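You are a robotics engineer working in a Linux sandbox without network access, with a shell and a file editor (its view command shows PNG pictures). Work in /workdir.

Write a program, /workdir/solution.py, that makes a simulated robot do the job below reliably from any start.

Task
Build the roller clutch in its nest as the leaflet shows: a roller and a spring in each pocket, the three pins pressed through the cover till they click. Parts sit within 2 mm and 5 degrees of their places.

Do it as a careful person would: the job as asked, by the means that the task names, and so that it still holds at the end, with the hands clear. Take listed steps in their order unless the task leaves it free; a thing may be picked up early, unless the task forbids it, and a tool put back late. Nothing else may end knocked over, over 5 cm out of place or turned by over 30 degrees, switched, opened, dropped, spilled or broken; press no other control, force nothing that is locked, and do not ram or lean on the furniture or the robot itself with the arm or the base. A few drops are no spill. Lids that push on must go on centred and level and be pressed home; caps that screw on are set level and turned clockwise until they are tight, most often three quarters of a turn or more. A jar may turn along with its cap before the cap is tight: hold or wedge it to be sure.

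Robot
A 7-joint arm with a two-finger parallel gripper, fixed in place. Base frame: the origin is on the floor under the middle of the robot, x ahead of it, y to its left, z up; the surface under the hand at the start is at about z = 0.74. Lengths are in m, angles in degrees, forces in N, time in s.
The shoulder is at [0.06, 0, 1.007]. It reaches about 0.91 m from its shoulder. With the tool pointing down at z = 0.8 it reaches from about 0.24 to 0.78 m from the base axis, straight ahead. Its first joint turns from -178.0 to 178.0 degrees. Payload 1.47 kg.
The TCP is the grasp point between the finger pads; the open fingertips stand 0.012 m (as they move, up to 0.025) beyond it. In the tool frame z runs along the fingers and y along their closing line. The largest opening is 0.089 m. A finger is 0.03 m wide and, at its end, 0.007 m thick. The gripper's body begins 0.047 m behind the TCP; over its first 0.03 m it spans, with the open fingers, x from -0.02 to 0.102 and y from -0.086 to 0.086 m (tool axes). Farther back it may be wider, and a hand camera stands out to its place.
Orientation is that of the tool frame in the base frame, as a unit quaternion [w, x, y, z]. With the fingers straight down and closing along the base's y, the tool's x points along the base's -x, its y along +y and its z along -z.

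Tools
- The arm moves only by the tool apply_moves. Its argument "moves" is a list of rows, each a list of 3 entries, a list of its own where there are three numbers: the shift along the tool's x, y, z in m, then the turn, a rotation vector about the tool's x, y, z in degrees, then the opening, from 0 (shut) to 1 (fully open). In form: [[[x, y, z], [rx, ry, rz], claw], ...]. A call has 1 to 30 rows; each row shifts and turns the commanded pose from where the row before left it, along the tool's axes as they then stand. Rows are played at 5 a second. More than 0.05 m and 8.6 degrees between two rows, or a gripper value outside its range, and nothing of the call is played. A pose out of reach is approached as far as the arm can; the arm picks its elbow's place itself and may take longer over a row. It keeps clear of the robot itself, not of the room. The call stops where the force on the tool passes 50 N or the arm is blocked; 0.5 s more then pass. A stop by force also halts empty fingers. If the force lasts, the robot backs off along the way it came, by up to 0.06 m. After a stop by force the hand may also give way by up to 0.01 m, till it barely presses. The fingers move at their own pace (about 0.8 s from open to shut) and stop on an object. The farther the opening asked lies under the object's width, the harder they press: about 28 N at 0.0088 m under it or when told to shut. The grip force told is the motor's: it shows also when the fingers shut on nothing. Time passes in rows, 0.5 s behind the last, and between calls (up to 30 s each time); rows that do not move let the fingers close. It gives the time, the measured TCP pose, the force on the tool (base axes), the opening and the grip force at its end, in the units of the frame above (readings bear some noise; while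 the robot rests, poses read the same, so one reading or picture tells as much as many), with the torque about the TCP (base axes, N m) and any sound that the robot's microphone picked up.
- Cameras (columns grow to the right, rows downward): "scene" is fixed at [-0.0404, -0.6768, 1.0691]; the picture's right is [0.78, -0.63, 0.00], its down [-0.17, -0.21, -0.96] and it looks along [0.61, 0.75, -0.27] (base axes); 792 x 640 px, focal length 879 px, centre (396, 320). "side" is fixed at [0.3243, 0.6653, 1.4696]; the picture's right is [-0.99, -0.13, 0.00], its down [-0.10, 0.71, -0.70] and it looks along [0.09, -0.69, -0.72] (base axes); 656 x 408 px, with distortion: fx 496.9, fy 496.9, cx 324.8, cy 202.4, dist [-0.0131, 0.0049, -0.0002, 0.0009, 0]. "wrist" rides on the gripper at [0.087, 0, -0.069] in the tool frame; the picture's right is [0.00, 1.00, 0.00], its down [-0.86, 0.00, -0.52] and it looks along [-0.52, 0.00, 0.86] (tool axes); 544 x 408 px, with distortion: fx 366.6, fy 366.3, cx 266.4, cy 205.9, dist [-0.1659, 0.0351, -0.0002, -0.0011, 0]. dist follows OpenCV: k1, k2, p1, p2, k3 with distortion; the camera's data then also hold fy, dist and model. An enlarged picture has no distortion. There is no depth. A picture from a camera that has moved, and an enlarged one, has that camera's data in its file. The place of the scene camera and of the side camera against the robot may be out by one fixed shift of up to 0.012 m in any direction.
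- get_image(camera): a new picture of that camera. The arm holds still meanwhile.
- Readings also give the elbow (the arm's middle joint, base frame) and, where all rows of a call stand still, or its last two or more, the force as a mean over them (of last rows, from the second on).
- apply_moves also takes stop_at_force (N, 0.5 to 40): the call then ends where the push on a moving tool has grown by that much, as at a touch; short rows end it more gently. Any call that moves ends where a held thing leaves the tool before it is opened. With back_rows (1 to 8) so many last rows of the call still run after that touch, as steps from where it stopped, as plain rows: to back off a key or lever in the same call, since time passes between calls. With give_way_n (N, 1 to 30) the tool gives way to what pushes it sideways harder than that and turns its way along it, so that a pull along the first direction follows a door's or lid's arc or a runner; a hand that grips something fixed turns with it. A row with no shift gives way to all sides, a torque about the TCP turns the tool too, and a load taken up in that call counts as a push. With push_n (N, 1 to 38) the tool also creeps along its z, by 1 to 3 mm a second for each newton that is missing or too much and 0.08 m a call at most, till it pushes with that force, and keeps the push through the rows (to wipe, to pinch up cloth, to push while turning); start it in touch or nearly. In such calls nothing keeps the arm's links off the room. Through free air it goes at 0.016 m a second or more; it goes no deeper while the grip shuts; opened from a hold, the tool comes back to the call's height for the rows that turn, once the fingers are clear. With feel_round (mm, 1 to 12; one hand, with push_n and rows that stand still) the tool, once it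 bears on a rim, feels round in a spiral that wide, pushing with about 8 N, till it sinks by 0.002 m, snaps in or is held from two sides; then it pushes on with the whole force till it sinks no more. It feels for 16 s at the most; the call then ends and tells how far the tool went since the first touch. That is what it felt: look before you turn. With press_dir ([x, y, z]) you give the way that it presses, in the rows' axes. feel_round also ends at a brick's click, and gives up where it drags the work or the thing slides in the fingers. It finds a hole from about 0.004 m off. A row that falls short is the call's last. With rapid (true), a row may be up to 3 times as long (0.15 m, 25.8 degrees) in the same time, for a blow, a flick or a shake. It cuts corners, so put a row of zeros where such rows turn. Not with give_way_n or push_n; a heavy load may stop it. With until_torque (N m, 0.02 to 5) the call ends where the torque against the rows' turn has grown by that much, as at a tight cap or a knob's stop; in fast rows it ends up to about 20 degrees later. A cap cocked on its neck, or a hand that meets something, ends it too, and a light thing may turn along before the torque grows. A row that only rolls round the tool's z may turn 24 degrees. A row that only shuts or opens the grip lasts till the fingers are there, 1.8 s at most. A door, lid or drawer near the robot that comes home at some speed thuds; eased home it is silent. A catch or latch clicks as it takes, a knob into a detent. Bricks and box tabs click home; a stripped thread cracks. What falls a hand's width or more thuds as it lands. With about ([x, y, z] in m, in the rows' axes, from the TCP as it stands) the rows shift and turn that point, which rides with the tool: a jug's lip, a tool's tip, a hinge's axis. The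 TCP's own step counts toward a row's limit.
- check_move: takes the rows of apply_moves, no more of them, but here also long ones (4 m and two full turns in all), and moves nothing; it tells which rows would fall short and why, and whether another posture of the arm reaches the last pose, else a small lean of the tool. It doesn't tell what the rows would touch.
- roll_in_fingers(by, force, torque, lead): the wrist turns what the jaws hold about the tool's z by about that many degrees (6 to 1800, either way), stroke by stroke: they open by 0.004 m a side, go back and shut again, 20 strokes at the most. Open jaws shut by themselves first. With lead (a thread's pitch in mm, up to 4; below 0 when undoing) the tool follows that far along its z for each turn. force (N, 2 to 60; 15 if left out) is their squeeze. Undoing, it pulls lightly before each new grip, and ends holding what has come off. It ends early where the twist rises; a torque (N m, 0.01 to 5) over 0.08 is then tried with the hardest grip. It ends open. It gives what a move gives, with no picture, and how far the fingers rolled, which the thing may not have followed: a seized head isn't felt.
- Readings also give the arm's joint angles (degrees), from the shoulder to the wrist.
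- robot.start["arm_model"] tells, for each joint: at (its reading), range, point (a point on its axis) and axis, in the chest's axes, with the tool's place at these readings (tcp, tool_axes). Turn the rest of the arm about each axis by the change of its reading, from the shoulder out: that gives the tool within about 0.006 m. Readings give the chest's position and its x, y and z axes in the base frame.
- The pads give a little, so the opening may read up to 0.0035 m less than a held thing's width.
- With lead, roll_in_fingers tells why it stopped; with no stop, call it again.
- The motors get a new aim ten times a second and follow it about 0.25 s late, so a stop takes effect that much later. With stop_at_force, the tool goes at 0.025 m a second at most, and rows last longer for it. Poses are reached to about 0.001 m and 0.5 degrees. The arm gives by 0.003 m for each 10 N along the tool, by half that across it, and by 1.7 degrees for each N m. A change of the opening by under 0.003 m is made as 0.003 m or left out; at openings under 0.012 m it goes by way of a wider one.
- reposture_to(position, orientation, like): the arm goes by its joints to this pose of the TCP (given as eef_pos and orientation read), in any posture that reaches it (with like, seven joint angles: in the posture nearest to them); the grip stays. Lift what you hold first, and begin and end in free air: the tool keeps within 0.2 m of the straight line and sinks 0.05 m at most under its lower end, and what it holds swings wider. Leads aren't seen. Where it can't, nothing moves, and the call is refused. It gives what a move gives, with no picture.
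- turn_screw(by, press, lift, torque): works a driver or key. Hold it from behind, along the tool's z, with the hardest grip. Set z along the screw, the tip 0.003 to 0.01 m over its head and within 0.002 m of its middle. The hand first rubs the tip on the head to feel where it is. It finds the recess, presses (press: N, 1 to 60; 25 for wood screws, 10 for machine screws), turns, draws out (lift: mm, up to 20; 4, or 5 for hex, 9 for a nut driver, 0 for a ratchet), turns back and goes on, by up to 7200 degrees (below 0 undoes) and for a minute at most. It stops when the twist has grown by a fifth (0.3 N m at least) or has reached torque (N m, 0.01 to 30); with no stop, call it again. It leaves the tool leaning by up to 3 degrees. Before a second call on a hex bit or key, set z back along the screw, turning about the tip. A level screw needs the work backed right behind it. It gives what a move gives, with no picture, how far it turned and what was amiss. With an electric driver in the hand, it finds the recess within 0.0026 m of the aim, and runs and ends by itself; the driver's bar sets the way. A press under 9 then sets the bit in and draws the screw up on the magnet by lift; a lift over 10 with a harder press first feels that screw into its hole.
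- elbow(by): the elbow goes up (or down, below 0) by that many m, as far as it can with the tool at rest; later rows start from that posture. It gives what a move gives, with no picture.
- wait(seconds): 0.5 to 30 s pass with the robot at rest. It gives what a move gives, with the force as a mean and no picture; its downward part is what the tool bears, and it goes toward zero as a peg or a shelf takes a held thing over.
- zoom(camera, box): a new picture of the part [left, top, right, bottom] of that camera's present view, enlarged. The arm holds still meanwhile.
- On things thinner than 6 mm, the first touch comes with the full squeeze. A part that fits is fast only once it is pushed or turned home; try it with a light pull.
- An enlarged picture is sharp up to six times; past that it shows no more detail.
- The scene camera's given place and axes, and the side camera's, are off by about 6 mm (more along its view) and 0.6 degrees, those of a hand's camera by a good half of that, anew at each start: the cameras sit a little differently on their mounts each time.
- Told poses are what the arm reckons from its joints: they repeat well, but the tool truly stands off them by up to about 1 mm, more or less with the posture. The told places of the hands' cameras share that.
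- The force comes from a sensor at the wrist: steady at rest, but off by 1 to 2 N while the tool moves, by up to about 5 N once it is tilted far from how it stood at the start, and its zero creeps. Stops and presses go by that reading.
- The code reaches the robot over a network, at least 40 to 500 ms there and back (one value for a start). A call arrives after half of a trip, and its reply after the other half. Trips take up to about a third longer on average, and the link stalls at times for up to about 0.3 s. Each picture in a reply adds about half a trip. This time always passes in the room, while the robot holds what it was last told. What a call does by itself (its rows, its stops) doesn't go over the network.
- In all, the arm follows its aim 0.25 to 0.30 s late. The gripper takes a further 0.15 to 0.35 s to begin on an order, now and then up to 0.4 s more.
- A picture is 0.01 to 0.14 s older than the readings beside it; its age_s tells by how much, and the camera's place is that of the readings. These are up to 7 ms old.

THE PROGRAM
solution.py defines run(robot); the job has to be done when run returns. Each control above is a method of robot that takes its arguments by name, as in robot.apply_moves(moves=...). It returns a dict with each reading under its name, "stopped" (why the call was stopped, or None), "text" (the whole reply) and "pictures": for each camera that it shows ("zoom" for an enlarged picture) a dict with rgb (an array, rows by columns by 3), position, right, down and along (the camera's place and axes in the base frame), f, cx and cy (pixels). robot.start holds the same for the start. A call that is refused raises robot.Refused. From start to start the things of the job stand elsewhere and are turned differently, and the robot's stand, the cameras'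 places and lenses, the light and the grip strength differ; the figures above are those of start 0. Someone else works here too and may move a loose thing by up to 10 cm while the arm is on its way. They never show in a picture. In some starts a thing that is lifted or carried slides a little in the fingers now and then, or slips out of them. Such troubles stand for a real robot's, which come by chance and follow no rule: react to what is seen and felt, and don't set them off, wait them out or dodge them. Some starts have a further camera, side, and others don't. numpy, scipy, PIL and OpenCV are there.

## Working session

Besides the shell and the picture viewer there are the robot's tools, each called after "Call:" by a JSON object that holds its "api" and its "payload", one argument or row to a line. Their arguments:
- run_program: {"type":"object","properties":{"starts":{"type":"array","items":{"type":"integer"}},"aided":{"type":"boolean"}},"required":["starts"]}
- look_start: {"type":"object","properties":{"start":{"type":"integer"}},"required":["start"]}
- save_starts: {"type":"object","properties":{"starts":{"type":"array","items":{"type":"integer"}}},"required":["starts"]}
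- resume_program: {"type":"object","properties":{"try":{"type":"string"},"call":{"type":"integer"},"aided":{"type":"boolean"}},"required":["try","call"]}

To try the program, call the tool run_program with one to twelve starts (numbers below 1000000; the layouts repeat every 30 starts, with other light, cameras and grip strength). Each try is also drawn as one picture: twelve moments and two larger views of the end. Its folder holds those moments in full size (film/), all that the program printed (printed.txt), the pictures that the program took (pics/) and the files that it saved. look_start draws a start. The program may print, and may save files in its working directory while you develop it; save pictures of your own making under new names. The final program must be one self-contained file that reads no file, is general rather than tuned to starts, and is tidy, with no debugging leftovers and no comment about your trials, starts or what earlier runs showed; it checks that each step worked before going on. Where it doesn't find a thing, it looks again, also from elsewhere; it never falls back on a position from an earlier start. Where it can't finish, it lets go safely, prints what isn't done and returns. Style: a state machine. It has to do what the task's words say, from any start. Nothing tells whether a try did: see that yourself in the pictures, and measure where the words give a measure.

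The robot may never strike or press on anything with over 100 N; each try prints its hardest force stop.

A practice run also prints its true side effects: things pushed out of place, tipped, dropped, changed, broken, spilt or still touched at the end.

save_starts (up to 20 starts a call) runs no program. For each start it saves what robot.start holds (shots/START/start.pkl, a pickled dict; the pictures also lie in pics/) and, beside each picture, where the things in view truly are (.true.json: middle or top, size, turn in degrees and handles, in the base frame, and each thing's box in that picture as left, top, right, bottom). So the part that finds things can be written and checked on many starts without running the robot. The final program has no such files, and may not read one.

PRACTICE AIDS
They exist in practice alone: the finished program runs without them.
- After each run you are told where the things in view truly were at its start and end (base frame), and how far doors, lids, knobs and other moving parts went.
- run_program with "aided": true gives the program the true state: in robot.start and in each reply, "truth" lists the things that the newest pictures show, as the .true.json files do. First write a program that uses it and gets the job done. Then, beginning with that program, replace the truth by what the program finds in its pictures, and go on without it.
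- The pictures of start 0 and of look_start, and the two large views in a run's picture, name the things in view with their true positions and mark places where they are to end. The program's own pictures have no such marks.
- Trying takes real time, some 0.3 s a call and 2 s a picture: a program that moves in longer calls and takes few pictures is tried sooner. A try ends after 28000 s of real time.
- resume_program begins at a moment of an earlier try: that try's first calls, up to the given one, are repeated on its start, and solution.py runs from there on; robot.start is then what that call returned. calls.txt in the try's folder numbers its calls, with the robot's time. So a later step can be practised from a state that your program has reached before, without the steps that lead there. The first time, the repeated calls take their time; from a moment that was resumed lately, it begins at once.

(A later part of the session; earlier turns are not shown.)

```bash
cd /workdir && cat src/d_arm.py src/e_find.py
```

```text
# ---------------------------------------------------------------- the arm and the hand

FULL_OPENING = 89.0
SIDE_STIFFNESS = 5.0     # N for each mm that the tool is held aside from its aim
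STILL = [[0, 0, 0], [0, 0, 0]]


class Mishap(Exception):
    """A step did not go as meant; the job looks again and retries."""


def fingertip(width):
    """How far the fingertips stand beyond the TCP at this opening."""
    return np.sqrt(55 ** 2 - (width / 2 - 9) ** 2) - 29.4


def hand_boxes(width):
    """The hand as boxes (low corner, high corner) in the tool frame, the fingers first."""
    half, tip = width / 2, fingertip(width)
    side = [((-15.5, half, tip - 55), (15.5, half + 7, tip)), ((-8.5, half, tip - 55), (8.5, half + 14, tip - 8)),
            ((-18, 0, -77), (18, half + 42, tip - 55))]
    mirrored = [((a[0], -b[1], a[2]), (b[0], -a[1], b[2])) for a, b in side]
    body = [((-20, -45, -77), (102, 45, -47)), ((-42, -52, -150), (105, 52, -77)), ((-55, -55, -290), (55, 55, -150))]
    return [box for pair in zip(side, mirrored) for box in pair] + body


def posture(pose):
    """The distance from shoulder to wrist, and the sizes of the three wrist angles, for a pose with the elbow up."""
    upper_arm, forearm, along = 297.7, 351.2, pose.axes[:, 2]
    ahead = toward(bearing(pose.p)) - 0.7 * UP
    for _ in range(5):
        crank = ahead - (ahead @ along) * along
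        wrist = pose.p - 247 * along - 76 * crank / np.linalg.norm(crank) - SHOULDER
        span = np.linalg.norm(wrist)
        bend = np.arccos(np.clip((span ** 2 + forearm ** 2 - upper_arm ** 2) / (2 * span * forearm), -1, 1))
        slope = np.arcsin(wrist[2] / span) - bend - np.radians(12.75)
        ahead = np.cos(slope) * toward(heading(wrist)) + np.sin(slope) * UP
    hinge = np.cross(ahead, along) / np.linalg.norm(np.cross(ahead, along))
    cosines = vec(hinge @ toward(heading(wrist) + 90), ahead @ along, -hinge @ pose.axes[:, 1])
    return span, *np.degrees(np.arccos(np.clip(cosines, -1, 1)))


def strain(pose):
    """0 where the arm gets there with its joints bent and clear of their stops, a few more near full stretch, else infinite."""
    span, fifth, sixth, seventh = posture(pose)
    possible = 215 < span < 646 and fifth < 110 and sixth > 14 and seventh < 130 + 0.4 * (180 - pose.tilt)
    return max(span - 632, 0) / 4 if possible else np.inf


def within_reach(pose):
    return strain(pose) == 0


def drawn_in(pose):
    """A pose near that one from which the arm can swing and twist freely."""
    yaw, pitch, _ = tool_angles(pose)
    radius = np.clip(apart(pose.p, SHOULDER), 340, 540)
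    return tool_pose(around_shoulder(radius, bearing(pose.p), pose.p[2]), yaw, np.clip(pitch, -10, 3))


class Arm:
    """Moves the tool to poses in the bench's frame and keeps track of what was commanded."""

    def __init__(self, robot):
        self.robot, self.reply = robot, robot.start
        self.origin = ROUGH_BENCH
        self.clicks = 0
        self.aim = self.pose
        self.twist = -robot.start["joint angles"][6]
        self.opening, self.gripped = FULL_OPENING, 0.0
        self.mount_error = Pose()

    @property
    def pose(self):
        w, x, y, z = self.reply["orientation"]
        return Pose(1000 * vec(*self.reply["eef_pos"]) - self.origin, Rotation.from_quat([x, y, z, w]).as_matrix())

    @property
    def width(self):
        return 1000 * self.reply["grip_width"]

    @property
    def force(self):
        return vec(*self.reply.get("mean force", self.reply["ft_force"]))

    def resume(self):
        """Takes the pose that the arm stands in as the one to go on from."""
        self.aim, self.twist = self.pose, -self.reply["joint angles"][6]

    def play(self, steps, **options):
        """Plays rows; tells whether all of them ran."""
        claw = float(np.clip(self.opening / FULL_OPENING, 0, 1))
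        for first in range(0, len(steps), 30):
            self.reply = self.robot.apply_moves(moves=[[*step, claw] for step in steps[first:first + 30]], **options)
            self.clicks += any(sound in str(self.reply.get("heard")) for sound in ("snap", "click"))
            slipped = self.gripped and (self.width < self.gripped - 4 or "left the tool" in (self.reply["stopped"] or ""))
            if slipped or self.reply["stopped"] or "out of reach" in self.reply["text"]:
                self.resume()
                if slipped:
                    self.gripped = 0.0
                    raise Mishap("the part slipped out of the fingers")
                return False
        return True

    def way(self, start, goal, stride, swing):
        """Poses along an arc round the shoulder that never take the last joint through its stops."""
        def coordinates(pose):
            yaw, pitch, roll = tool_angles(pose)
            return vec(apart(pose.p, SHOULDER), bearing(pose.p), pose.p[2], wrap(yaw - bearing(pose.p)), pitch, roll)

        first, last = coordinates(start), coordinates(goal)
        if start is self.aim:
            first[3] = self.twist + wrap(first[3] - self.twist)
        way = last - first
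        length = np.linalg.norm([way[0], np.radians(way[1]) * max(first[0], last[0]), way[2]])
        count = int(max(length / stride, (np.hypot(way[1] + way[3], way[4]) + abs(way[5])) / swing)) + 1
        return [tool_pose(around_shoulder(radius, angle, z), angle + twist, pitch, roll)
                for radius, angle, z, twist, pitch, roll in np.linspace(first, last, count + 1)[1:]]

    def steps_to(self, goal, stride, swing):
        """The rows to a pose, rounded as the robot rounds them."""
        steps = []
        for pose in self.way(self.aim, goal, stride, swing):
            change = self.aim.inverse() @ pose
            shift = np.round(change.p, 1)
            spin = np.round(Rotation.from_matrix(change.axes).as_rotvec(degrees=True), 1)
            self.aim = self.aim @ Pose(shift, turn(*spin))
            steps.append([(shift / 1000).tolist(), spin.tolist()])
        self.twist = wrap(goal.yaw - bearing(goal.p))
        return steps

    def move(self, *goals, brisk=False, settle=2):
        """Goes through free air by way of these poses."""
        steps = []
        for goal in goals:
            if np.linalg.norm(goal.p - self.aim.p) > 0.2 or np.abs(goal.axes - self.aim.axes).max() > 0.003:
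                steps += self.steps_to(goal, *((80, 20) if brisk else (40, 8))) + [STILL]
        if self.play(steps + [STILL] * (settle - 1), rapid=brisk):
            drift = self.pose.p - self.aim.p
            self.aim = self.aim.shifted(drift - 0.6 * np.clip(drift, -0.8, 0.8))
            return
        if self.reply["stopped"]:
            raise Mishap(f"the move ended early ({self.reply['stopped']})")
        if np.linalg.norm(goals[-1].p - self.aim.p) > 4 or np.abs(goals[-1].axes - self.aim.axes).max() > 0.05:
            raise Mishap("the arm fell short")

    def feel(self, *goals, force, stride=2.0):
        """Goes gently by way of these poses; tells whether it got there without meeting that force."""
        return self.play([step for goal in goals for step in self.steps_to(goal, stride, 2)] + [STILL], stop_at_force=force)

    def give_way(self, unloaded, down=0.0):
        """One short step that yields to the sideways load and goes so far down."""
        sideways = np.clip((self.force - unloaded) * (1, 1, 0) / SIDE_STIFFNESS, -0.6, 0.6)
        self.play(self.steps_to(self.aim.shifted(sideways - down * UP), 5, 5) + [STILL] * 2)

    def work_down(self, height, unloaded, force):
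        """Pushes down to a height with up to that force, letting chamfers guide the tool."""
        while self.pose.p[2] > height and (self.force - unloaded)[2] < force and self.aim.p[2] > height - force:
            self.give_way(unloaded, 1.0 + force / 30)

    def relax(self, unloaded):
        """Sheds a sideways load, which would fling the held part as the fingers open."""
        for _ in range(4):
            if apart(self.force, unloaded) > 1.1:
                self.give_way(unloaded)

    def grip(self, opening):
        self.opening, self.gripped = opening, 0.0
        self.play([STILL] * 3)

    def rise(self, height):
        if self.aim.p[2] < height - 1:
            self.play(self.steps_to(self.aim.shifted((height - self.aim.p[2]) * UP), 30, 8))

    def raise_elbow(self):
        """Brings the elbow back up where it has drifted sideways, which uses up the last joint's range."""
        elbow = 1000 * vec(*self.reply["elbow"]) - self.origin - SHOULDER
        if abs(elbow @ toward(bearing(self.aim.p) + 90)) > 110:
            self.reply = self.robot.elbow(by=0.3)
            self.resume()

    def unwind(self):
        """Takes the arm to its plain posture, high over the bench, where its joints have wound up."""
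        joints = self.reply["joint angles"]
        if max(abs(joints[2]), abs(joints[4])) > 70:
            self.rise(270)
            angle = float(np.clip(bearing(self.aim.p), -30, 30))
            goal = tool_pose(around_shoulder(400, angle, 280), angle)
            x, y, z, w = Rotation.from_matrix(goal.axes).as_quat().tolist()
            self.reply = self.robot.reposture_to(position=((goal.p + self.origin) / 1000).tolist(), orientation=[w, x, y, z],
                                                 like=[angle, -25, 0, 135, 0, 70, 0])
            self.resume()
        self.raise_elbow()

    def zoom(self, box):
        reply = self.robot.zoom(camera="wrist", box=[int(round(edge)) for edge in box])
        view = View(reply["pictures"]["zoom"], self.mount_error, self.origin)
        for box in hand_boxes(self.width)[:6]:
            view.hide(view.tool(list(product(*zip(*box)))))
        return view

    def look_at(self, point, span):
        """A picture that shows `span` mm to each side of a point."""
        q = (self.pose @ MOUNT @ self.mount_error).inverse()(point)
        slant = q[:2] / q[2]
        pixel = vec(266.4, 205.9) + 366.6 * slant * (1 - 0.166 * slant @ slant)
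        half = np.clip(366.6 * span / q[2], 34, 204) * vec(4 / 3, 1)
        centre = np.clip(pixel, half, vec(544, 408) - half)
        return self.zoom([*(centre - half), *(centre + half)])


def camera_over(point, yaw, pitch):
    """The tool pose that puts the camera at that point."""
    return tool_pose(point, yaw, pitch) @ Pose(-MOUNT.p)


# ---------------------------------------------------------------- finding the parts

SMALL = ("roller", "spring", "pin")
MIRROR = np.diag([1.0, -1.0, 1.0])      # a spring that stands on its other end looks like its mirror image


@dataclass(eq=False)
class Part:
    kind: str
    pose: Pose
    score: float = 0.0

    @property
    def shape(self):
        return SHAPES[self.kind]

    @property
    def middle(self):
        return self.pose(self.shape.middle)

    @property
    def corners(self):
        return self.pose(self.shape.hull)

    @property
    def level(self):
        """The height of its lowest point."""
        return self.corners[:, 2].min()

    def spun(self, angle):
        """The same part turned about the vertical through its middle."""
        return Part(self.kind, Pose(self.middle, turn(z=angle)) @ self.pose.shifted(-self.middle))

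    @property
    def upright(self):
        tilt = self.pose.tilt
        tilt = tilt if self.kind in ("pin", "race", "cover") else min(tilt, 180 - tilt)
        return tilt < (8 if self.kind in SMALL else 3)


def cell_of(points):
    at = np.clip(np.rint((np.asarray(points)[..., :2] - CORNER) / CELL), 0, vec(*CELLS) - 1).astype(int)
    return at[..., 0], at[..., 1]


def from_point(p):
    return np.hypot(GRID[..., 0] - p[0], GRID[..., 1] - p[1])


def level_edges(view, z):
    """A picture's edge pixels laid on a level: places, directions of their normals, and length of each."""
    rows, columns = np.nonzero(view.edge)
    pixels, angle = np.c_[columns, rows].astype(float), view.normal[rows, columns].astype(float)
    points = view.onto_level(pixels, z)
    along = view.onto_level(pixels + np.c_[-np.sin(angle), np.cos(angle)], z) - points
    return points, np.arctan2(along[:, 0], -along[:, 1]), np.linalg.norm(along, axis=1)


def peaks(votes, least, spacing, most):
    found = np.argwhere((votes == ndimage.maximum_filter(votes, int(spacing / CELL))) & (votes > least))
    return [GRID[i, j] for i, j in sorted(found, key=lambda at: -votes[at[0], at[1]])[:most]]


def round_spots(views, rims, where):
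    """Places where level circles (radius, height) may have their centre."""
    votes = np.zeros(CELLS)
    for view in views:
        tally = np.zeros(CELLS)
        for radius, z in rims:
            points, angle, length = level_edges(view, z)
            for side in (-radius, radius):
                centres = points[:, :2] + side * np.c_[np.cos(angle), np.sin(angle)]
                np.add.at(tally, cell_of(centres), length / radius)
        votes = np.maximum(votes, cv2.GaussianBlur(tally, (0, 0), 1.2))
    return peaks(votes * where, 0.08, 30, 6)


def small_spots(views, where):
    """Places where edges of all directions crowd together, as they do round a small part."""
    votes, weights = np.zeros(CELLS), np.full(CELLS, 1e-3)
    for view in views:
        points, angle, length = level_edges(view, 13)
        sums = np.zeros((3, *CELLS))
        for layer, weight in zip(sums, (1, np.cos(2 * angle), np.sin(2 * angle))):
            np.add.at(layer, cell_of(points), length * weight)
            layer[:] = cv2.GaussianBlur(layer, (0, 0), 5 / CELL) / CELL ** 2
        steepness = view.camera.p[2] / np.hypot(view.camera.p[2], from_point(view.camera.p))
        weight = view.laid_flat(True, 13, 12) * steepness ** 6
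        votes += weight * (sums[0] - np.hypot(sums[1], sums[2]))
        weights += weight
    return [spot for spot in peaks(votes / weights, 0.07, 14, 600) if where[cell_of(spot)]]


def attitudes(kind):
    """The ways in which a part of this kind may stand, lean or lie."""
    def spun(axes, period, step):
        return [turn(z=angle) @ axes for angle in range(0, period, step)]

    level, lying = np.eye(3), turn(y=90)
    if kind == "housing":
        return spun(level, 120, 4)
    if kind == "roller":
        return [level] + spun(lying, 180, 20) + spun(turn(y=50), 360, 45)
    if kind == "pin":
        return [level, turn(y=180)] + spun(turn(y=84), 360, 20) + spun(turn(y=35), 360, 30) + spun(turn(y=60), 360, 30)
    if kind == "spring":
        return [*spun(level, 180, 15), *spun(MIRROR, 180, 15), *spun(lying, 360, 15), *spun(lying @ turn(z=90), 360, 15)]
    leaning = spun(turn(y=10), 360, 60) + spun(turn(y=21), 360, 30) + spun(turn(y=32), 360, 20)
    return [level] + leaning + {"race": [turn(y=180)] + spun(lying, 360, 15), "ring": spun(lying, 180, 15)}.get(kind, [])


def resting(kind, axes, spot, level):
    """The pose with that attitude whose middle is over `spot` and whose lowest point is on `level`."""
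    shape = SHAPES[kind]
    p = spot - axes @ shape.middle
    return Pose((p[0], p[1], level - (shape.hull @ axes[2]).min()), axes)


def seeing(views, point, most=4, margin=6):
    """The pictures that show a point, the most central first."""
    shown = [view for view in views if view.shows(view.project(point), margin * view.scale(point))]
    return sorted(shown, key=lambda view: np.abs(view.project(point) / view.size - 0.5).max())[:most]


def colour_at(views, point, bench_hue):
    """Blueness and brightness (as log ratios) of a small patch, against those of the bench."""
    shades = []
    for view in views:
        patch = view.project(point + np.array(list(product((-1.5, 0, 1.5), (-1.5, 0, 1.5), (0,)))))
        shades.append((float(np.median(view.lookup(view.hue, patch)[:, 1])) - bench_hue[1],
                       float(np.median(view.lookup(view.light, patch))) - np.percentile(np.float32(view.light[::8, ::8]), 65)))
    return np.median(shades, axis=0)


def colour_suits(views, part, bench_hue):
    """Springs are blue, pins have a black head, the ring is bronze, and rollers are grey unless they mirror something."""
    point = part.pose({"pin": (0, 0, 20.5), "ring": (20.5, 0, 8)}.get(part.kind, part.shape.middle))
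    blueness, brightness = colour_at(views, point, bench_hue)
    if part.kind == "roller":
        return any(abs(blue) < 0.3 and bright > -1.1 for blue, bright in (colour_at([view], point, bench_hue) for view in views))
    suits = {"spring": blueness > 0.35, "pin": abs(blueness) < 0.3 and brightness < -0.5, "ring": blueness < -0.3}
    return suits.get(part.kind, True)


def match_holes(views, pose, span=60):
    """The cover turned about its own axis till its holes lie where the pictures show them, and their score."""
    holes = SHAPES["cover holes"]
    turned_poses = [pose @ Pose(axes=turn(z=angle)) for angle in np.arange(-span, span, 1.5)]
    ranked = sorted(turned_poses, key=lambda trial: -slide(views, holes, trial, 0, 1.0)[1])
    found, score = max((fit(views, holes, trial, vec(0.4, 0.4, 0, 0, 0, 10), 1.0, pose.axes) for trial in ranked[:4]),
                       key=lambda trial: trial[1])
    return pose @ Pose(axes=turn(z=(pose.inverse() @ found).yaw)), score


def identify(views, kinds, spot, level, reach, bench_hue=None):
    """The part, of one of these kinds, that best explains the pictures near a spot; None if none does."""
    trials = []
    for kind in kinds if views else ():
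        stride = 1.5 if reach > 7 or kind not in SMALL else 1.0
        slid = [slide(views, SHAPES[kind], resting(kind, axes, spot, level), reach, stride) for axes in attitudes(kind)]
        ranked = sorted(slid, key=lambda trial: -trial[1] - 0.05 * (trial[0].tilt == 0))
        for pose, _ in ranked[:5 if kind == "spring" else 3]:
            part = Part(kind, pose)
            play = STANDING if part.upright else FREE
            if kind == "cover":
                pose = match_holes(views, fit(views, part.shape, pose, play * (1, 1, 2, 1, 1, 0), 2.5)[0])[0]
            if kind == "housing" or colour_suits(views, part, bench_hue):
                part.pose, part.score = fit(views, part.shape, pose, play)
                trials.append((part.score + 0.06 * (play is STANDING), part))
    return max(trials, key=lambda trial: trial[0], default=(0, None))[1]
```

```bash
cd /workdir && cat src/f_map.py
```

```text
def polished(views, part):
    """A part that lies or leans, refitted from several directions, since highlights on steel pass for edges."""
    starts = [slide(views, part.shape, part.spun(angle).pose, 2, 0.5)[0] for angle in range(-12, 13, 3)]
    trials = [fit(views, part.shape, start, FREE, 0.8) for start in starts]
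    return Part(part.kind, *max(trials + [(part.pose, part.score)], key=lambda trial: trial[1]))


def find_large(views, kind, where, bench_hue=None):
    """The best match for the housing, ring, race or cover among the places that `where` allows."""
    rims = {"housing": [(50, HOUSING_TOP)], "ring": [(23.7, 8), (17.3, 8)],
            "race": [(20.5, 34), (17.4, 34), (23.7, 20)], "cover": [(50, 6), (28, 17), (21.7, 17)]}[kind]
    if kind == "housing":
        searches = [(0, PLATE_TOP, 3)]
    else:
        searches = [(0, 0, 4.5), (16, 0, 12), (PLATE_TOP, PLATE_TOP, 6)]
    best = Part(kind, Pose())
    for raised, level, reach in searches:
        for spot in round_spots(views, [(radius, z + raised) for radius, z in rims], where):
            close = seeing(views, spot + SHAPES[kind].middle, 1 if kind == "housing" else 3)
            part = identify(close, [kind], spot, level, reach, bench_hue) if best.score < 0.47 else None
            best = part if part and part.score > best.score else best
    return best


def reconcile(views, poses):
    """The camera's error on its mount, and the housing's pose, that reconcile these sightings of it."""
    marks = circle(45, HOUSING_TOP, count=6)[:, :3]
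    seen = [view.camera.inverse()(pose(marks)) for view, pose in zip(views, poses)]

    def unpack(x):
        return Pose(x[:3], turn(*x[3:6])), Pose(poses[0].p + x[6:9], turn(z=poses[0].yaw + x[9]))

    def misfit(x):
        error, housing = unpack(x)
        gaps = [x[:3] * 0.1, x[3:6] * 0.7]
        for view, q in zip(views, seen):
            model = (view.told @ error).inverse()(housing(marks))
            gaps.append((model[:, :2] / model[:, 2:] * q[:, 2:] - q[:, :2]).ravel())
        return np.concatenate(gaps)

    return unpack(least_squares(misfit, np.zeros(10), loss="soft_l1", f_scale=0.3).x)


def sight_mount(views, housing):
    """The camera's error on its mount and the housing's pose, from pictures of the housing from all sides."""
    shape, error = SHAPES["housing"], Pose()
    for reach, angles, heights in ((11, (-3, 0, 3), (-8, -4, 0, 4, 8)), (3, (0, 60), (0,))):
        starts = [housing @ Pose(z * UP, turn(z=angle)) for angle, z in product(angles, heights)]
        sightings = []
        for view in views:
            view.camera = view.told @ error
            pose = max((slide([view], shape, start, reach) for start in starts), key=lambda trial: trial[1])[0]
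            pose, score = fit([view], shape, fit([view], shape, pose, STANDING, 2.5)[0], STANDING, 1.0)
            sightings += [(view, pose)] * int(score > 0.4)
        sightings = max(([(view, pose) for view, pose in sightings if abs(wrap(pose.yaw - start.yaw)) < 6] for start in starts),
                        key=len)
        if len(sightings) < len(views) - 2:
            raise Mishap("the housing is not clearly seen")
        error, housing = reconcile(*zip(*sightings))
    return error, housing


# ---------------------------------------------------------------- the map of the bench

def disc(radius):
    size = 2 * int(radius / CELL) + 1
    return cv2.getStructuringElement(cv2.MORPH_ELLIPSE, (size, size))


def grown(mask, by):
    return cv2.dilate(mask.astype(np.uint8), disc(by)) > 0


def shrunk(mask, by):
    return ~grown(~mask, by)


def blocks(mask, side):
    """Those pieces of a mask that squares of this side fit into."""
    size = 2 * int(side / CELL / 2) + 1
    return cv2.morphologyEx(mask.astype(np.uint8), cv2.MORPH_OPEN, np.ones((size, size), np.uint8)) > 0


def find_leaflet(views, housing, half_width):
    """The middle of the leaflet's lower edge, a long, straight step from the bench to brighter paper; far off if there is none."""
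    seen, step = np.zeros(CELLS, bool), np.zeros(CELLS, bool)
    for view in views:
        light, shown = view.on_map(np.float32(view.light), 0), shrunk(view.laid_flat(True, 0), 8)
        seen |= shown
        step |= shown & (np.roll(light, -1, 0) - np.roll(light, 2, 0) > 0.2) & (np.roll(light, -4, 0) - np.roll(light, 4, 0) > 0.1)
    votes = np.float32(2 * step - 1) * (seen & (GRID[..., 0] > housing.p[0] + 85))
    trials = [(50, Pose((2000, 0, 0)))]
    for yaw in np.arange(-20, 20, 0.5):
        stroke = np.zeros((111, 221), np.float32)
        reach = np.int32(half_width / CELL * toward(yaw + 90)[1::-1])
        tally = cv2.filter2D(votes, -1, cv2.line(stroke, (110, 55) - reach, (110, 55) + reach, 1))
        trials.append((tally.max(), Pose(GRID.reshape(-1, 3)[tally.argmax()], turn(z=yaw))))
    return max(trials, key=lambda trial: trial[0])[1]


class Bench:
    """Where the bench top is bare, and how high the fixed things on it stand."""
    CONVEYOR_HEIGHT, BEARING_HEIGHT, POST_HEIGHT, GUARD_HEIGHT = 60.0, 30.0, 26.0, 240.0
    POST_CIRCLE, NEST_HALF_SIDE, LEAFLET_HALF_WIDTH, LEAFLET_SLOPE = 64.0, 74.0, 210.0, 1.75

    def __init__(self, housing, views):
        self.housing = housing
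        self.hue = np.median(np.float32([view.hue[::8, ::8] for view in views]).reshape(-1, 2), axis=0)
        self.zone = (np.abs(GRID[..., 1] - housing.p[1]) < 530) & (from_point(SHOULDER) < 890) & (GRID[..., 0] > 265)
        edge = find_leaflet(views, housing, self.LEAFLET_HALF_WIDTH)
        behind, beside, _ = np.moveaxis(edge.inverse()(GRID), 2, 0)
        self.leaflet = (np.abs(beside) < self.LEAFLET_HALF_WIDTH + 6) * (behind > -4) * np.clip(16 + self.LEAFLET_SLOPE * behind, 13, 265)
        self.sheet = edge([(x, y * self.LEAFLET_HALF_WIDTH, x * self.LEAFLET_SLOPE) for x in range(8, 150, 10) for y in (-1, 0, 1)])
        self.bare, self.wood, self.blue, self.brass, self.yellow = (np.zeros(CELLS, bool) for _ in range(5))
        self.heights = np.zeros(CELLS)

    def learn(self, views):
        """Sorts what the pictures show by hue: bare bench, the trays, the nest's posts and the conveyor's end plate."""
        for view in views:
            view.hide(self.sheet)
            greenness, blueness = cv2.split(cv2.blur(np.float32(view.hue) - self.hue, (5, 5)))
            bare = view.even & (np.abs(greenness) < 0.017) & (np.abs(blueness) < 0.04)
            self.bare |= view.laid_flat(cv2.morphologyEx(np.uint8(bare), cv2.MORPH_OPEN, np.ones((7, 7), np.uint8)) > 0, 0)
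            self.wood |= view.laid_flat((blueness < -0.25) & (blueness > -0.8), PLATE_TOP)
            self.blue |= view.laid_flat(blueness > 0.4, PLATE_TOP)
            self.brass |= view.laid_flat(blueness < -0.6, self.POST_HEIGHT)
            yellow = ndimage.binary_dilation((greenness > 0.22) & (blueness < -0.7), iterations=3)
            self.yellow |= view.laid_flat(yellow, 3) & view.laid_flat(yellow, self.CONVEYOR_HEIGHT - 10)

    def settle(self, parts):
        """Works out the heights, leaving out these large loose parts."""
        for part in parts:
            if part.pose.tilt < 6 and part.level < 5:
                self.bare |= from_point(part.pose.p) < part.shape.radius + 3
        self.bare &= (self.leaflet == 0) & (np.abs(GRID - self.housing.p).max(2) > self.NEST_HALF_SIDE)
        end_plate = ndimage.binary_opening(self.yellow & (GRID[..., 1] > self.housing.p[1]), np.ones((30, 1)))
        conveyor = np.maximum.accumulate(end_plate, axis=1)
        labels = ndimage.label(shrunk(self.bare & ~conveyor, 2))[0]
        bare = grown(labels == np.bincount(labels[labels > 0]).argmax(), 10) & self.bare
        before_plate = np.roll(conveyor, -4, axis=1) & ~conveyor
        taken = blocks(~bare & ~before_plate | conveyor, 30)
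        trays = grown(shrunk(grown(self.wood, 8), 20), 22)
        bearings = grown(shrunk(grown(self.blue, 24), 44), 30)
        radius = from_point(self.housing.p)
        unknown = blocks(taken & ~trays & ~bearings & (radius > 102), 24)
        behind = unknown & (GRID[..., 0] > self.housing.p[0] + 100)
        depth = CELL * ndimage.distance_transform_edt(behind)
        guard = unknown & (GRID[..., 1] < self.housing.p[1] - 545) & (GRID[..., 0] < 330)
        layers = [(radius < 51, HOUSING_TOP), (grown(self.brass, 2) & (radius < self.POST_CIRCLE), self.POST_HEIGHT),
                  (conveyor, self.CONVEYOR_HEIGHT), (self.leaflet > 0, self.leaflet), (behind, np.minimum(13 + 2 * depth, 240)),
                  (guard, self.GUARD_HEIGHT), (unknown, self.CONVEYOR_HEIGHT), (taken & bearings, self.BEARING_HEIGHT),
                  (taken, PLATE_TOP)]
        self.heights = np.select(*map(list, zip(*layers)))

    def with_parts(self, parts):
        heights = self.heights.astype(np.float32)
        for part in parts:
            corners = part.corners
            footprint = np.zeros(CELLS, np.uint8)
            cv2.fillConvexPoly(footprint, cv2.convexHull(np.int32(np.c_[cell_of(corners)[::-1]])), 1)
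            heights = np.maximum(heights, footprint * np.float32(corners[:, 2].max()))
        return heights


def find_on_housing(views, kind, bench, built):
    """The best match for a part of that kind that has come down on the clutch instead of in its seat."""
    def seated(part):
        return any(other.kind == kind and apart(part.middle, other.middle) < 10
                   and part.level < other.corners[:, 2].max() - 1.5 for other in built)

    levels = {"pin": (50, 42), "cover": (58, 49), "race": (44, 35)}.get(kind, (44, 37))
    if kind in SMALL:
        spots = [bench.housing.p + 36 * toward(angle) for angle in range(0, 360, 30)]
    else:
        spots = [bench.housing.p + (x, y, 0) for x in (-22, 0, 22) for y in (-22, 0, 22)]
    found = [identify(views, [kind], spot, level, 11, bench.hue) for spot, level in product(spots, levels)]
    found = [part for part in found if part and part.level > min(levels) - 5 and not seated(part)]
    return max(found, key=lambda part: part.score, default=Part(kind, Pose()))


def find_on_its_side(views, bench, kind, where):
    """The best match for a ring or race that has rolled away and shows no circle from above."""
    shape, trials, spots = SHAPES[kind], [], []
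    for spot in small_spots(views, where & (bench.heights <= PLATE_TOP)):
        spots += [spot] * all(apart(spot, other) > 18 for other in spots)
    for spot, angle in product(spots, range(0, 360, 20)):
        close = seeing(views, spot + shape.radius * UP, 2)
        trials.append(slide(close, shape, resting(kind, turn(z=angle) @ turn(y=90), spot, 0), 27, 3))
    spots = []
    for pose, _ in sorted(trials, key=lambda trial: -trial[1]):
        spots += [pose(shape.middle)] * all(apart(pose(shape.middle), other) > 15 for other in spots)
    found = [identify(seeing(views, spot, 3), [kind], spot, 0, 4.5, bench.hue) for spot in spots[:6] if where[cell_of(spot)]]
    return max(filter(None, found), key=lambda part: part.score, default=Part(kind, Pose()))


def find_large_parts(views, bench, kinds, doubted):
    """The parts of these kinds that lie about, away from the places in `doubted`."""
    found = []
    for kind in kinds:
        where = grown(shrunk(bench.bare | bench.wood, 8), SHAPES[kind].radius + 22) & bench.zone & (bench.leaflet == 0)
        for place, gap in [(bench.housing.p, 55)] + [(p, 15) for p in doubted] + [(part.middle, 30) for part in found]:
            where &= from_point(place) > gap
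        part = find_large(views, kind, where, bench.hue)
        if part.score < 0.42 and kind != "cover":
            part = max(part, find_on_its_side(views, bench, kind, where), key=lambda part: part.score)
        found += [part] * int(part.score > 0.31)
    return found


def small_part_at(views, bench, spot):
    """The roller, spring or pin near a spot; things close to a fixture are believed less, as its edges mislead."""
    close = seeing(views, spot + 12 * UP, 3, margin=3)
    if not close:
        return None
    around = np.array([colour_at(close, spot + (x, y, 12), bench.hue) for x, y in product((-10, -5, 0, 5, 10), repeat=2)])
    kinds = ["roller"] + ["spring"] * int(around[:, 0].max() > 0.35) + ["pin"] * int(around[:, 1].min() < -0.5)
    ground = bench.heights[cell_of(spot + circle(11, 0)[:, :3])]
    found = [identify(close, kinds, spot, level, 12, bench.hue) for level in (0, PLATE_TOP) if level in ground]
    found = [part for part in found if part and part.score > 0.2 and bench.heights[cell_of(part.middle)] <= PLATE_TOP]
    for part in found:
        body = part.pose(np.array(list(product((-4, 0, 4), (-4, 0, 4), (1, 6, 12, 18)))))
        part.score *= min(np.mean([view.lookup(view.hidden, view.project(body)) == 0 for view in close]) + 0.1, 1)
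        cramped = bench.heights[cell_of(part.middle + circle(13, 0)[:, :3])].max() > 0
        if part.kind != "spring":
            part.score += 0.08 - cramped * (0.08 + 0.1 * (not part.upright) + 0.1 * (bench.heights[cell_of(part.middle)] > 0))
    return max(found, key=lambda part: part.score, default=None)


def find_small_parts(views, bench, larger):
    """All rollers, springs and pins that lie about; a second round finds those that stand close to another."""
    where = bench.zone & grown(bench.heights <= PLATE_TOP, 6)
    for part in larger + [Part("housing", bench.housing)]:
        where &= from_point(part.middle) > part.shape.radius - 2
        for view in views:
            view.hide(part.pose(part.shape.hull * (1.03, 1.03, 1)))
    distinct = []
    for _ in range(2):
        found = [small_part_at(views, bench, spot) for spot in small_spots(views, where)]
        near = np.zeros(CELLS, bool)
        for part in sorted(filter(None, found), key=lambda part: -part.score):
            if all(apart(part.middle, other.middle) > 10.5 for other in distinct):
                distinct.append(part)
                if part.score > 0.3:
                    near |= from_point(part.middle) < 34
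                    for view in views:
                        view.hide(part.middle + 1.25 * (part.corners - part.middle))
        where &= near
    return distinct
```

```bash
cd /workdir && cat src/g_plan.py
```

```text
# ---------------------------------------------------------------- choosing grasps

@dataclass
class Hold:
    """How a kind of part is held for fitting it."""
    width: float      # between the pads
    band: tuple       # the heights on the part that the pads can bear on
    tips: tuple       # heights of the fingertips above the part's foot, the best first
    offset: float     # of the part from the middle of the pads, to keep them off the race or the hub
    entered: float    # its foot is in the seat once it is below this height
    pressing: tuple   # opening of the fingers and their greatest force for pressing it home


HOLDS = {
    "ring": Hold(48.0, (0, 8), (2.5,), 0, 43.0, (14, 12)),
    "race": Hold(42.0, (20, 33), (22.5,), 0, 28.0, (30, 15)),
    "cover": Hold(56.6, (6, 17), (8.0,), 0, 47.0, (42, 18)),
    "roller": Hold(12.0, (0, 19), (13.2, 14.7), 7.5, 34.5, (0, 10)),
    "spring": Hold(8.7, (0, 19), (13.2, 14.7), 7.5, 34.5, (0, 8)),
    "pin": Hold(12.0, (16, 25), (18.0,), 5, 42.3, (0, 36)),
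}
STEEPEST, SHALLOWEST = 63.0, -27.0


@dataclass(eq=False)
class Grasp:
    """`purpose` is "fit" (into the clutch), "shift" (to a free spot) or "erect" (stand it up on one)."""
    purpose: str
    p: np.ndarray
    yaw: float
    pitch: float
    width: float
    cost: float
    opening: float = 0.0

    @property
    def tool(self):
        return tool_pose(self.p, self.yaw, self.pitch)


@lru_cache(maxsize=64)
def hand_points(width):
    """Points all over the hand, close together at the fingertips."""
    clouds = []
    for index, (low, high) in enumerate(hand_boxes(width)):
        spacing = (3, 3.5, 8) if index < 4 else (9, 12, 30)
        ticks = [np.linspace(a, b, int((b - a) / step) + 2) for a, b, step in zip(low, high, spacing)]
        clouds.append(np.array(list(product(*ticks))))
    return np.vstack(clouds)


def grasp_points(width):
    """Points on the hand and in the gap between its fingertips, where nothing but the part may be."""
    gap = product(np.linspace(-15, 15, 9), np.linspace(-width / 2, width / 2, int(width / 4) + 1), [fingertip(width)])
    return np.vstack([hand_points(width), list(gap)])


class Obstacles:
    """The map's heights with the loose parts on it, for telling how much room a pose leaves."""
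    MARGINS = ((8, 0.0), (4, 0.4), (2, 1.0), (0, 2.5))

    def __init__(self, bench, parts):
        heights = bench.with_parts(parts)
        self.heights = {margin: cv2.dilate(heights, disc(margin)) for margin in (0, 2, 4, 8, 20)}

    def depth(self, points, margin):
        """How deep each point is in the obstacles once they are widened by a margin."""
        return self.heights[margin][cell_of(points)] - points[..., 2]

    def crowding(self, points):
        """0 with room all round, up to 2.5 for a near miss, and 6 or more for an overlap."""
        for margin, cost in self.MARGINS:
            depth = self.depth(points, margin)
            if depth.max() < -0.7:
                return cost
        return 6 + np.minimum(depth[depth > -0.7] + 1, 10).sum() / 20


def fitting_grasps(part, side):
    """Upright grasps; `side` tells whether the part is to sit on the camera's side of the pads' middle."""
    hold = HOLDS[part.kind]
    yaws = part.pose.yaw + vec(0, 180) if part.kind == "spring" else np.arange(0, 360, 10.0)
    for yaw, (rank, tips) in product(yaws, enumerate(hold.tips)):
        p = part.pose.p - side * hold.offset * toward(yaw)
        p[2] = part.level + tips + fingertip(hold.width)
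        yield Grasp("fit", p, yaw, 0.0, hold.width, 0.5 * rank)


def pad_grasps(purpose, point, yaw, pitch, width, cost, floor):
    """Grasps with `point` at various places on the pads that keep the fingertips above `floor`."""
    axes, slope = tool_pose(point, yaw, pitch).axes, np.radians(pitch)
    for across, back in product((0, -4, -7, -10, -11.5, -13, 4, 7, 10, 11.5, 13), (2, 3.5, 5, 7)):
        if point[2] - back * np.cos(slope) - 15 * abs(np.sin(slope)) - across * np.sin(slope) > floor:
            bite = min(back, 15 - abs(across), 5)
            p = point - axes @ (across, 0, fingertip(width) - back)
            yield Grasp(purpose, p, yaw, pitch, width, cost + 0.25 * (5 - bite) + 0.01 * abs(across))


def span_across(part, yaw):
    """The width of a part between the pads of a tool with that yaw, and where its middle lies along their closing line."""
    closing = toward(yaw + 90)
    if part.kind not in SMALL and abs(part.pose.axes[:, 2] @ closing) < 0.7:
        return HOLDS[part.kind].width, part.middle @ closing
    return float(np.ptp(part.corners @ closing)), ((part.corners @ closing).min() + (part.corners @ closing).max()) / 2


def squared(part, yaw, width):
    """The pose into which pads with that yaw have turned a small part, told by their width."""
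    def misfit(angle):
        return abs(span_across(part.spun(angle), yaw)[0] - 0.3 - width) + abs(angle) / 60

    return part.spun(min(range(-75, 76, 5), key=misfit)).pose


def shifting_grasps(part):
    """Grasps, leaning if need be, for taking a part elsewhere; pads that meet a small part askew turn it square."""
    hold, level, axis = HOLDS[part.kind], part.level, part.pose.axes[:, 2]
    lying = abs(part.pose.tilt - 90) < 15
    if part.upright:
        point, floor = part.middle + (part.shape.height / 2 - 3.5) * UP, level + 1.2 + hold.band[0] * (part.kind != "pin")
        square, period = part.pose.yaw, 90 if part.kind == "spring" else 15
    elif part.kind in SMALL or abs(part.pose.tilt - 90) < 30:
        point, floor = part.pose((0, 0, np.mean(hold.band))), level + 1.2
        square, period = heading(axis), 90 if lying else 180
    else:
        return
    turns = range(0, 360, 15 if part.kind in SMALL and (part.upright or lying) else period)
    for skew, pitch in product(turns, (0, 10, 20, 30, 37, 43, 50, -10, -20)):
        yaw = square + skew
        if pitch == 0 or abs(wrap(yaw - bearing(point))) < 100:
            width, centre = span_across(part, yaw)
            backward = part.kind != "roller" and toward(yaw) @ axis > 0.5
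            cost = 3.2 + 0.02 * abs(pitch) + backward + (skew % period > 0) * (1 + abs(wrap(skew, 90)) / 60)
            middle = point + (centre - point @ toward(yaw + 90)) * toward(yaw + 90)
            yield from pad_grasps("shift", middle, yaw, pitch, width, cost, floor)


def erecting_grasps(part):
    """Grasps at the upper end of a part that lies or leans, from which a swing of the wrist stands it up."""
    poses, clear = [part.pose], 0 if part.kind in SMALL else HOLDS[part.kind].band[0] + 0.5
    if part.kind in ("roller", "ring"):
        poses.append(part.pose @ Pose((0, 0, part.shape.height), turn(y=180)))
    for pose in poses:
        point = pose((0, 0, part.shape.height - {"pin": 4.5, "ring": 2.0}.get(part.kind, 3.0)))
        for yaw, swing in ((heading(pose.axes[:, 2]) + 180, -pose.tilt), (heading(pose.axes[:, 2]), pose.tilt)):
            width = span_across(part, yaw)[0]
            for pitch in (*np.arange(SHALLOWEST, STEEPEST + 1, 9.0), -swing):
                if not (SHALLOWEST - 4 <= pitch + swing <= STEEPEST and SHALLOWEST - 10 <= pitch <= STEEPEST):
                    continue
                cost = 0.5 + 0.01 * max(abs(pitch), abs(pitch + swing))
                for grasp in pad_grasps("erect", point, yaw, pitch, width, cost, part.level + 0.9):
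                    tips = grasp.tool([(x, 0, fingertip(width)) for x in (-15, 15)])
                    if pose.inverse()(tips)[:, 2].min() > clear:
                        yield grasp


def toppling_grasps(part):
    """Grasps at the top of a pin or race that stands on its head, from which a swing of the wrist lays it down."""
    point, width = part.pose((0, 0, 3)), {"pin": 6.0, "race": 48.0}[part.kind]
    for yaw, (pitch, then) in product(np.arange(0, 360, 20.0), ((SHALLOWEST, STEEPEST), (STEEPEST, SHALLOWEST))):
        for grasp in pad_grasps("erect", point, yaw, pitch, width, 1.0, part.level + 0.9):
            tool = tool_pose(grasp.p, yaw, then)
            lowest = (tool @ grasp.tool.inverse())(part.corners)[:, 2].min()
            if tool([(x, 0, fingertip(width)) for x in (-15, 15)])[:, 2].min() > lowest + 1.5:
                yield grasp


def settling_grasps(part, side):
    """The grasps that get a part on toward its seat: fitting it if it stands, else standing it up."""
    if part.kind in ("pin", "race") and part.pose.tilt > 135:
        return toppling_grasps(part)
    return fitting_grasps(part, side) if part.upright else erecting_grasps(part)


def cheapest(grasps, obstacles, limit):
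    """The cheapest of these grasps that is within reach, the room that it leaves counted in; None if all pass the limit."""
    best, strains = None, {}
    for grasp in sorted(grasps, key=lambda grasp: grasp.cost):
        if grasp.cost >= limit:
            break
        attitude = grasp.yaw, grasp.pitch
        if attitude not in strains:
            strains[attitude] = max(strain(grasp.tool), strain(grasp.tool.shifted(60 * UP)))
        for spare, extra in ((10, 0), (5, 0.5)) if grasp.cost + strains[attitude] < limit else ():
            opening = max(round(grasp.width) + spare, 14)
            lift = grasp.tool.axes[:, 2] * (fingertip(grasp.width) - fingertip(opening))
            cost = grasp.cost + strains[attitude] + extra + obstacles.crowding(grasp.tool(grasp_points(opening)) + lift)
            if cost < limit:
                best, limit, grasp.opening = grasp, cost, opening
    return best


def best_grasp(part, side, obstacles, shunned, liked_yaw):
    """The best way to take hold of a part; grasps like those in `shunned` have failed before."""
    grasps = [*shifting_grasps(part), *settling_grasps(part, side)]
    for grasp in grasps:
        grasp.cost += abs(wrap(grasp.yaw - bearing(grasp.p))) / 300 + min(abs(wrap(grasp.yaw - liked_yaw)), 40) / 200
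        grasp.cost += 4 * sum(apart(grasp.p, old.p) < 40 and abs(wrap(grasp.yaw - old.yaw)) < 25
                              and grasp.purpose == old.purpose for old in shunned)
    return cheapest(grasps, obstacles, 16)


def ready_for_grasp(part, side, obstacles):
    """Whether a part put down there, give or take a little, needs no further shift."""
    return all(cheapest(settling_grasps(part.spun(slack), side), obstacles, 2.6) for slack in (-8, 8))


def free_spot(part, held, pitch, side, bench, obstacles, vacated):
    """The tool pose, at that pitch, for setting a held part down where the next grasp has room."""
    room = ndimage.distance_transform_edt(obstacles.heights[0] == 0) * CELL - part.shape.radius
    radius = from_point(SHOULDER)
    usable = (room > 30) & (radius > 340) & (radius < 640) & (np.abs(GRID[..., 1] - bench.housing.p[1]) < 420)
    for place in vacated:
        usable &= from_point(place) > 40
    cost = np.where(usable & (GRID[..., 0] > 310), from_point(part.middle) - 4 * np.minimum(room, 60), np.inf)[::12, ::12]
    spots = GRID[::12, ::12].reshape(-1, 3)[np.argsort(cost, axis=None)[:np.isfinite(cost).sum()]]
    second_best = None
    for spot, twist in product(spots, sorted(range(-120, 121, 20), key=abs)):
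        axes = tool_pose(spot, bearing(spot) + twist, pitch).axes @ held.axes
        placed = Part(part.kind, resting(part.kind, axes, spot, 0))
        tool = placed.pose @ held.inverse()
        if not (within_reach(tool) and within_reach(tool.shifted(90 * UP))):
            continue
        if obstacles.crowding(tool(hand_points(round(HOLDS[part.kind].width) + 16)) + 3 * UP) > 0:
            continue
        second_best = second_best or tool
        if not placed.upright and placed.pose.tilt < 70 or ready_for_grasp(placed, side, obstacles):
            return tool
    if second_best is None:
        raise Mishap("there is no free spot on the bench")
    return second_best
```

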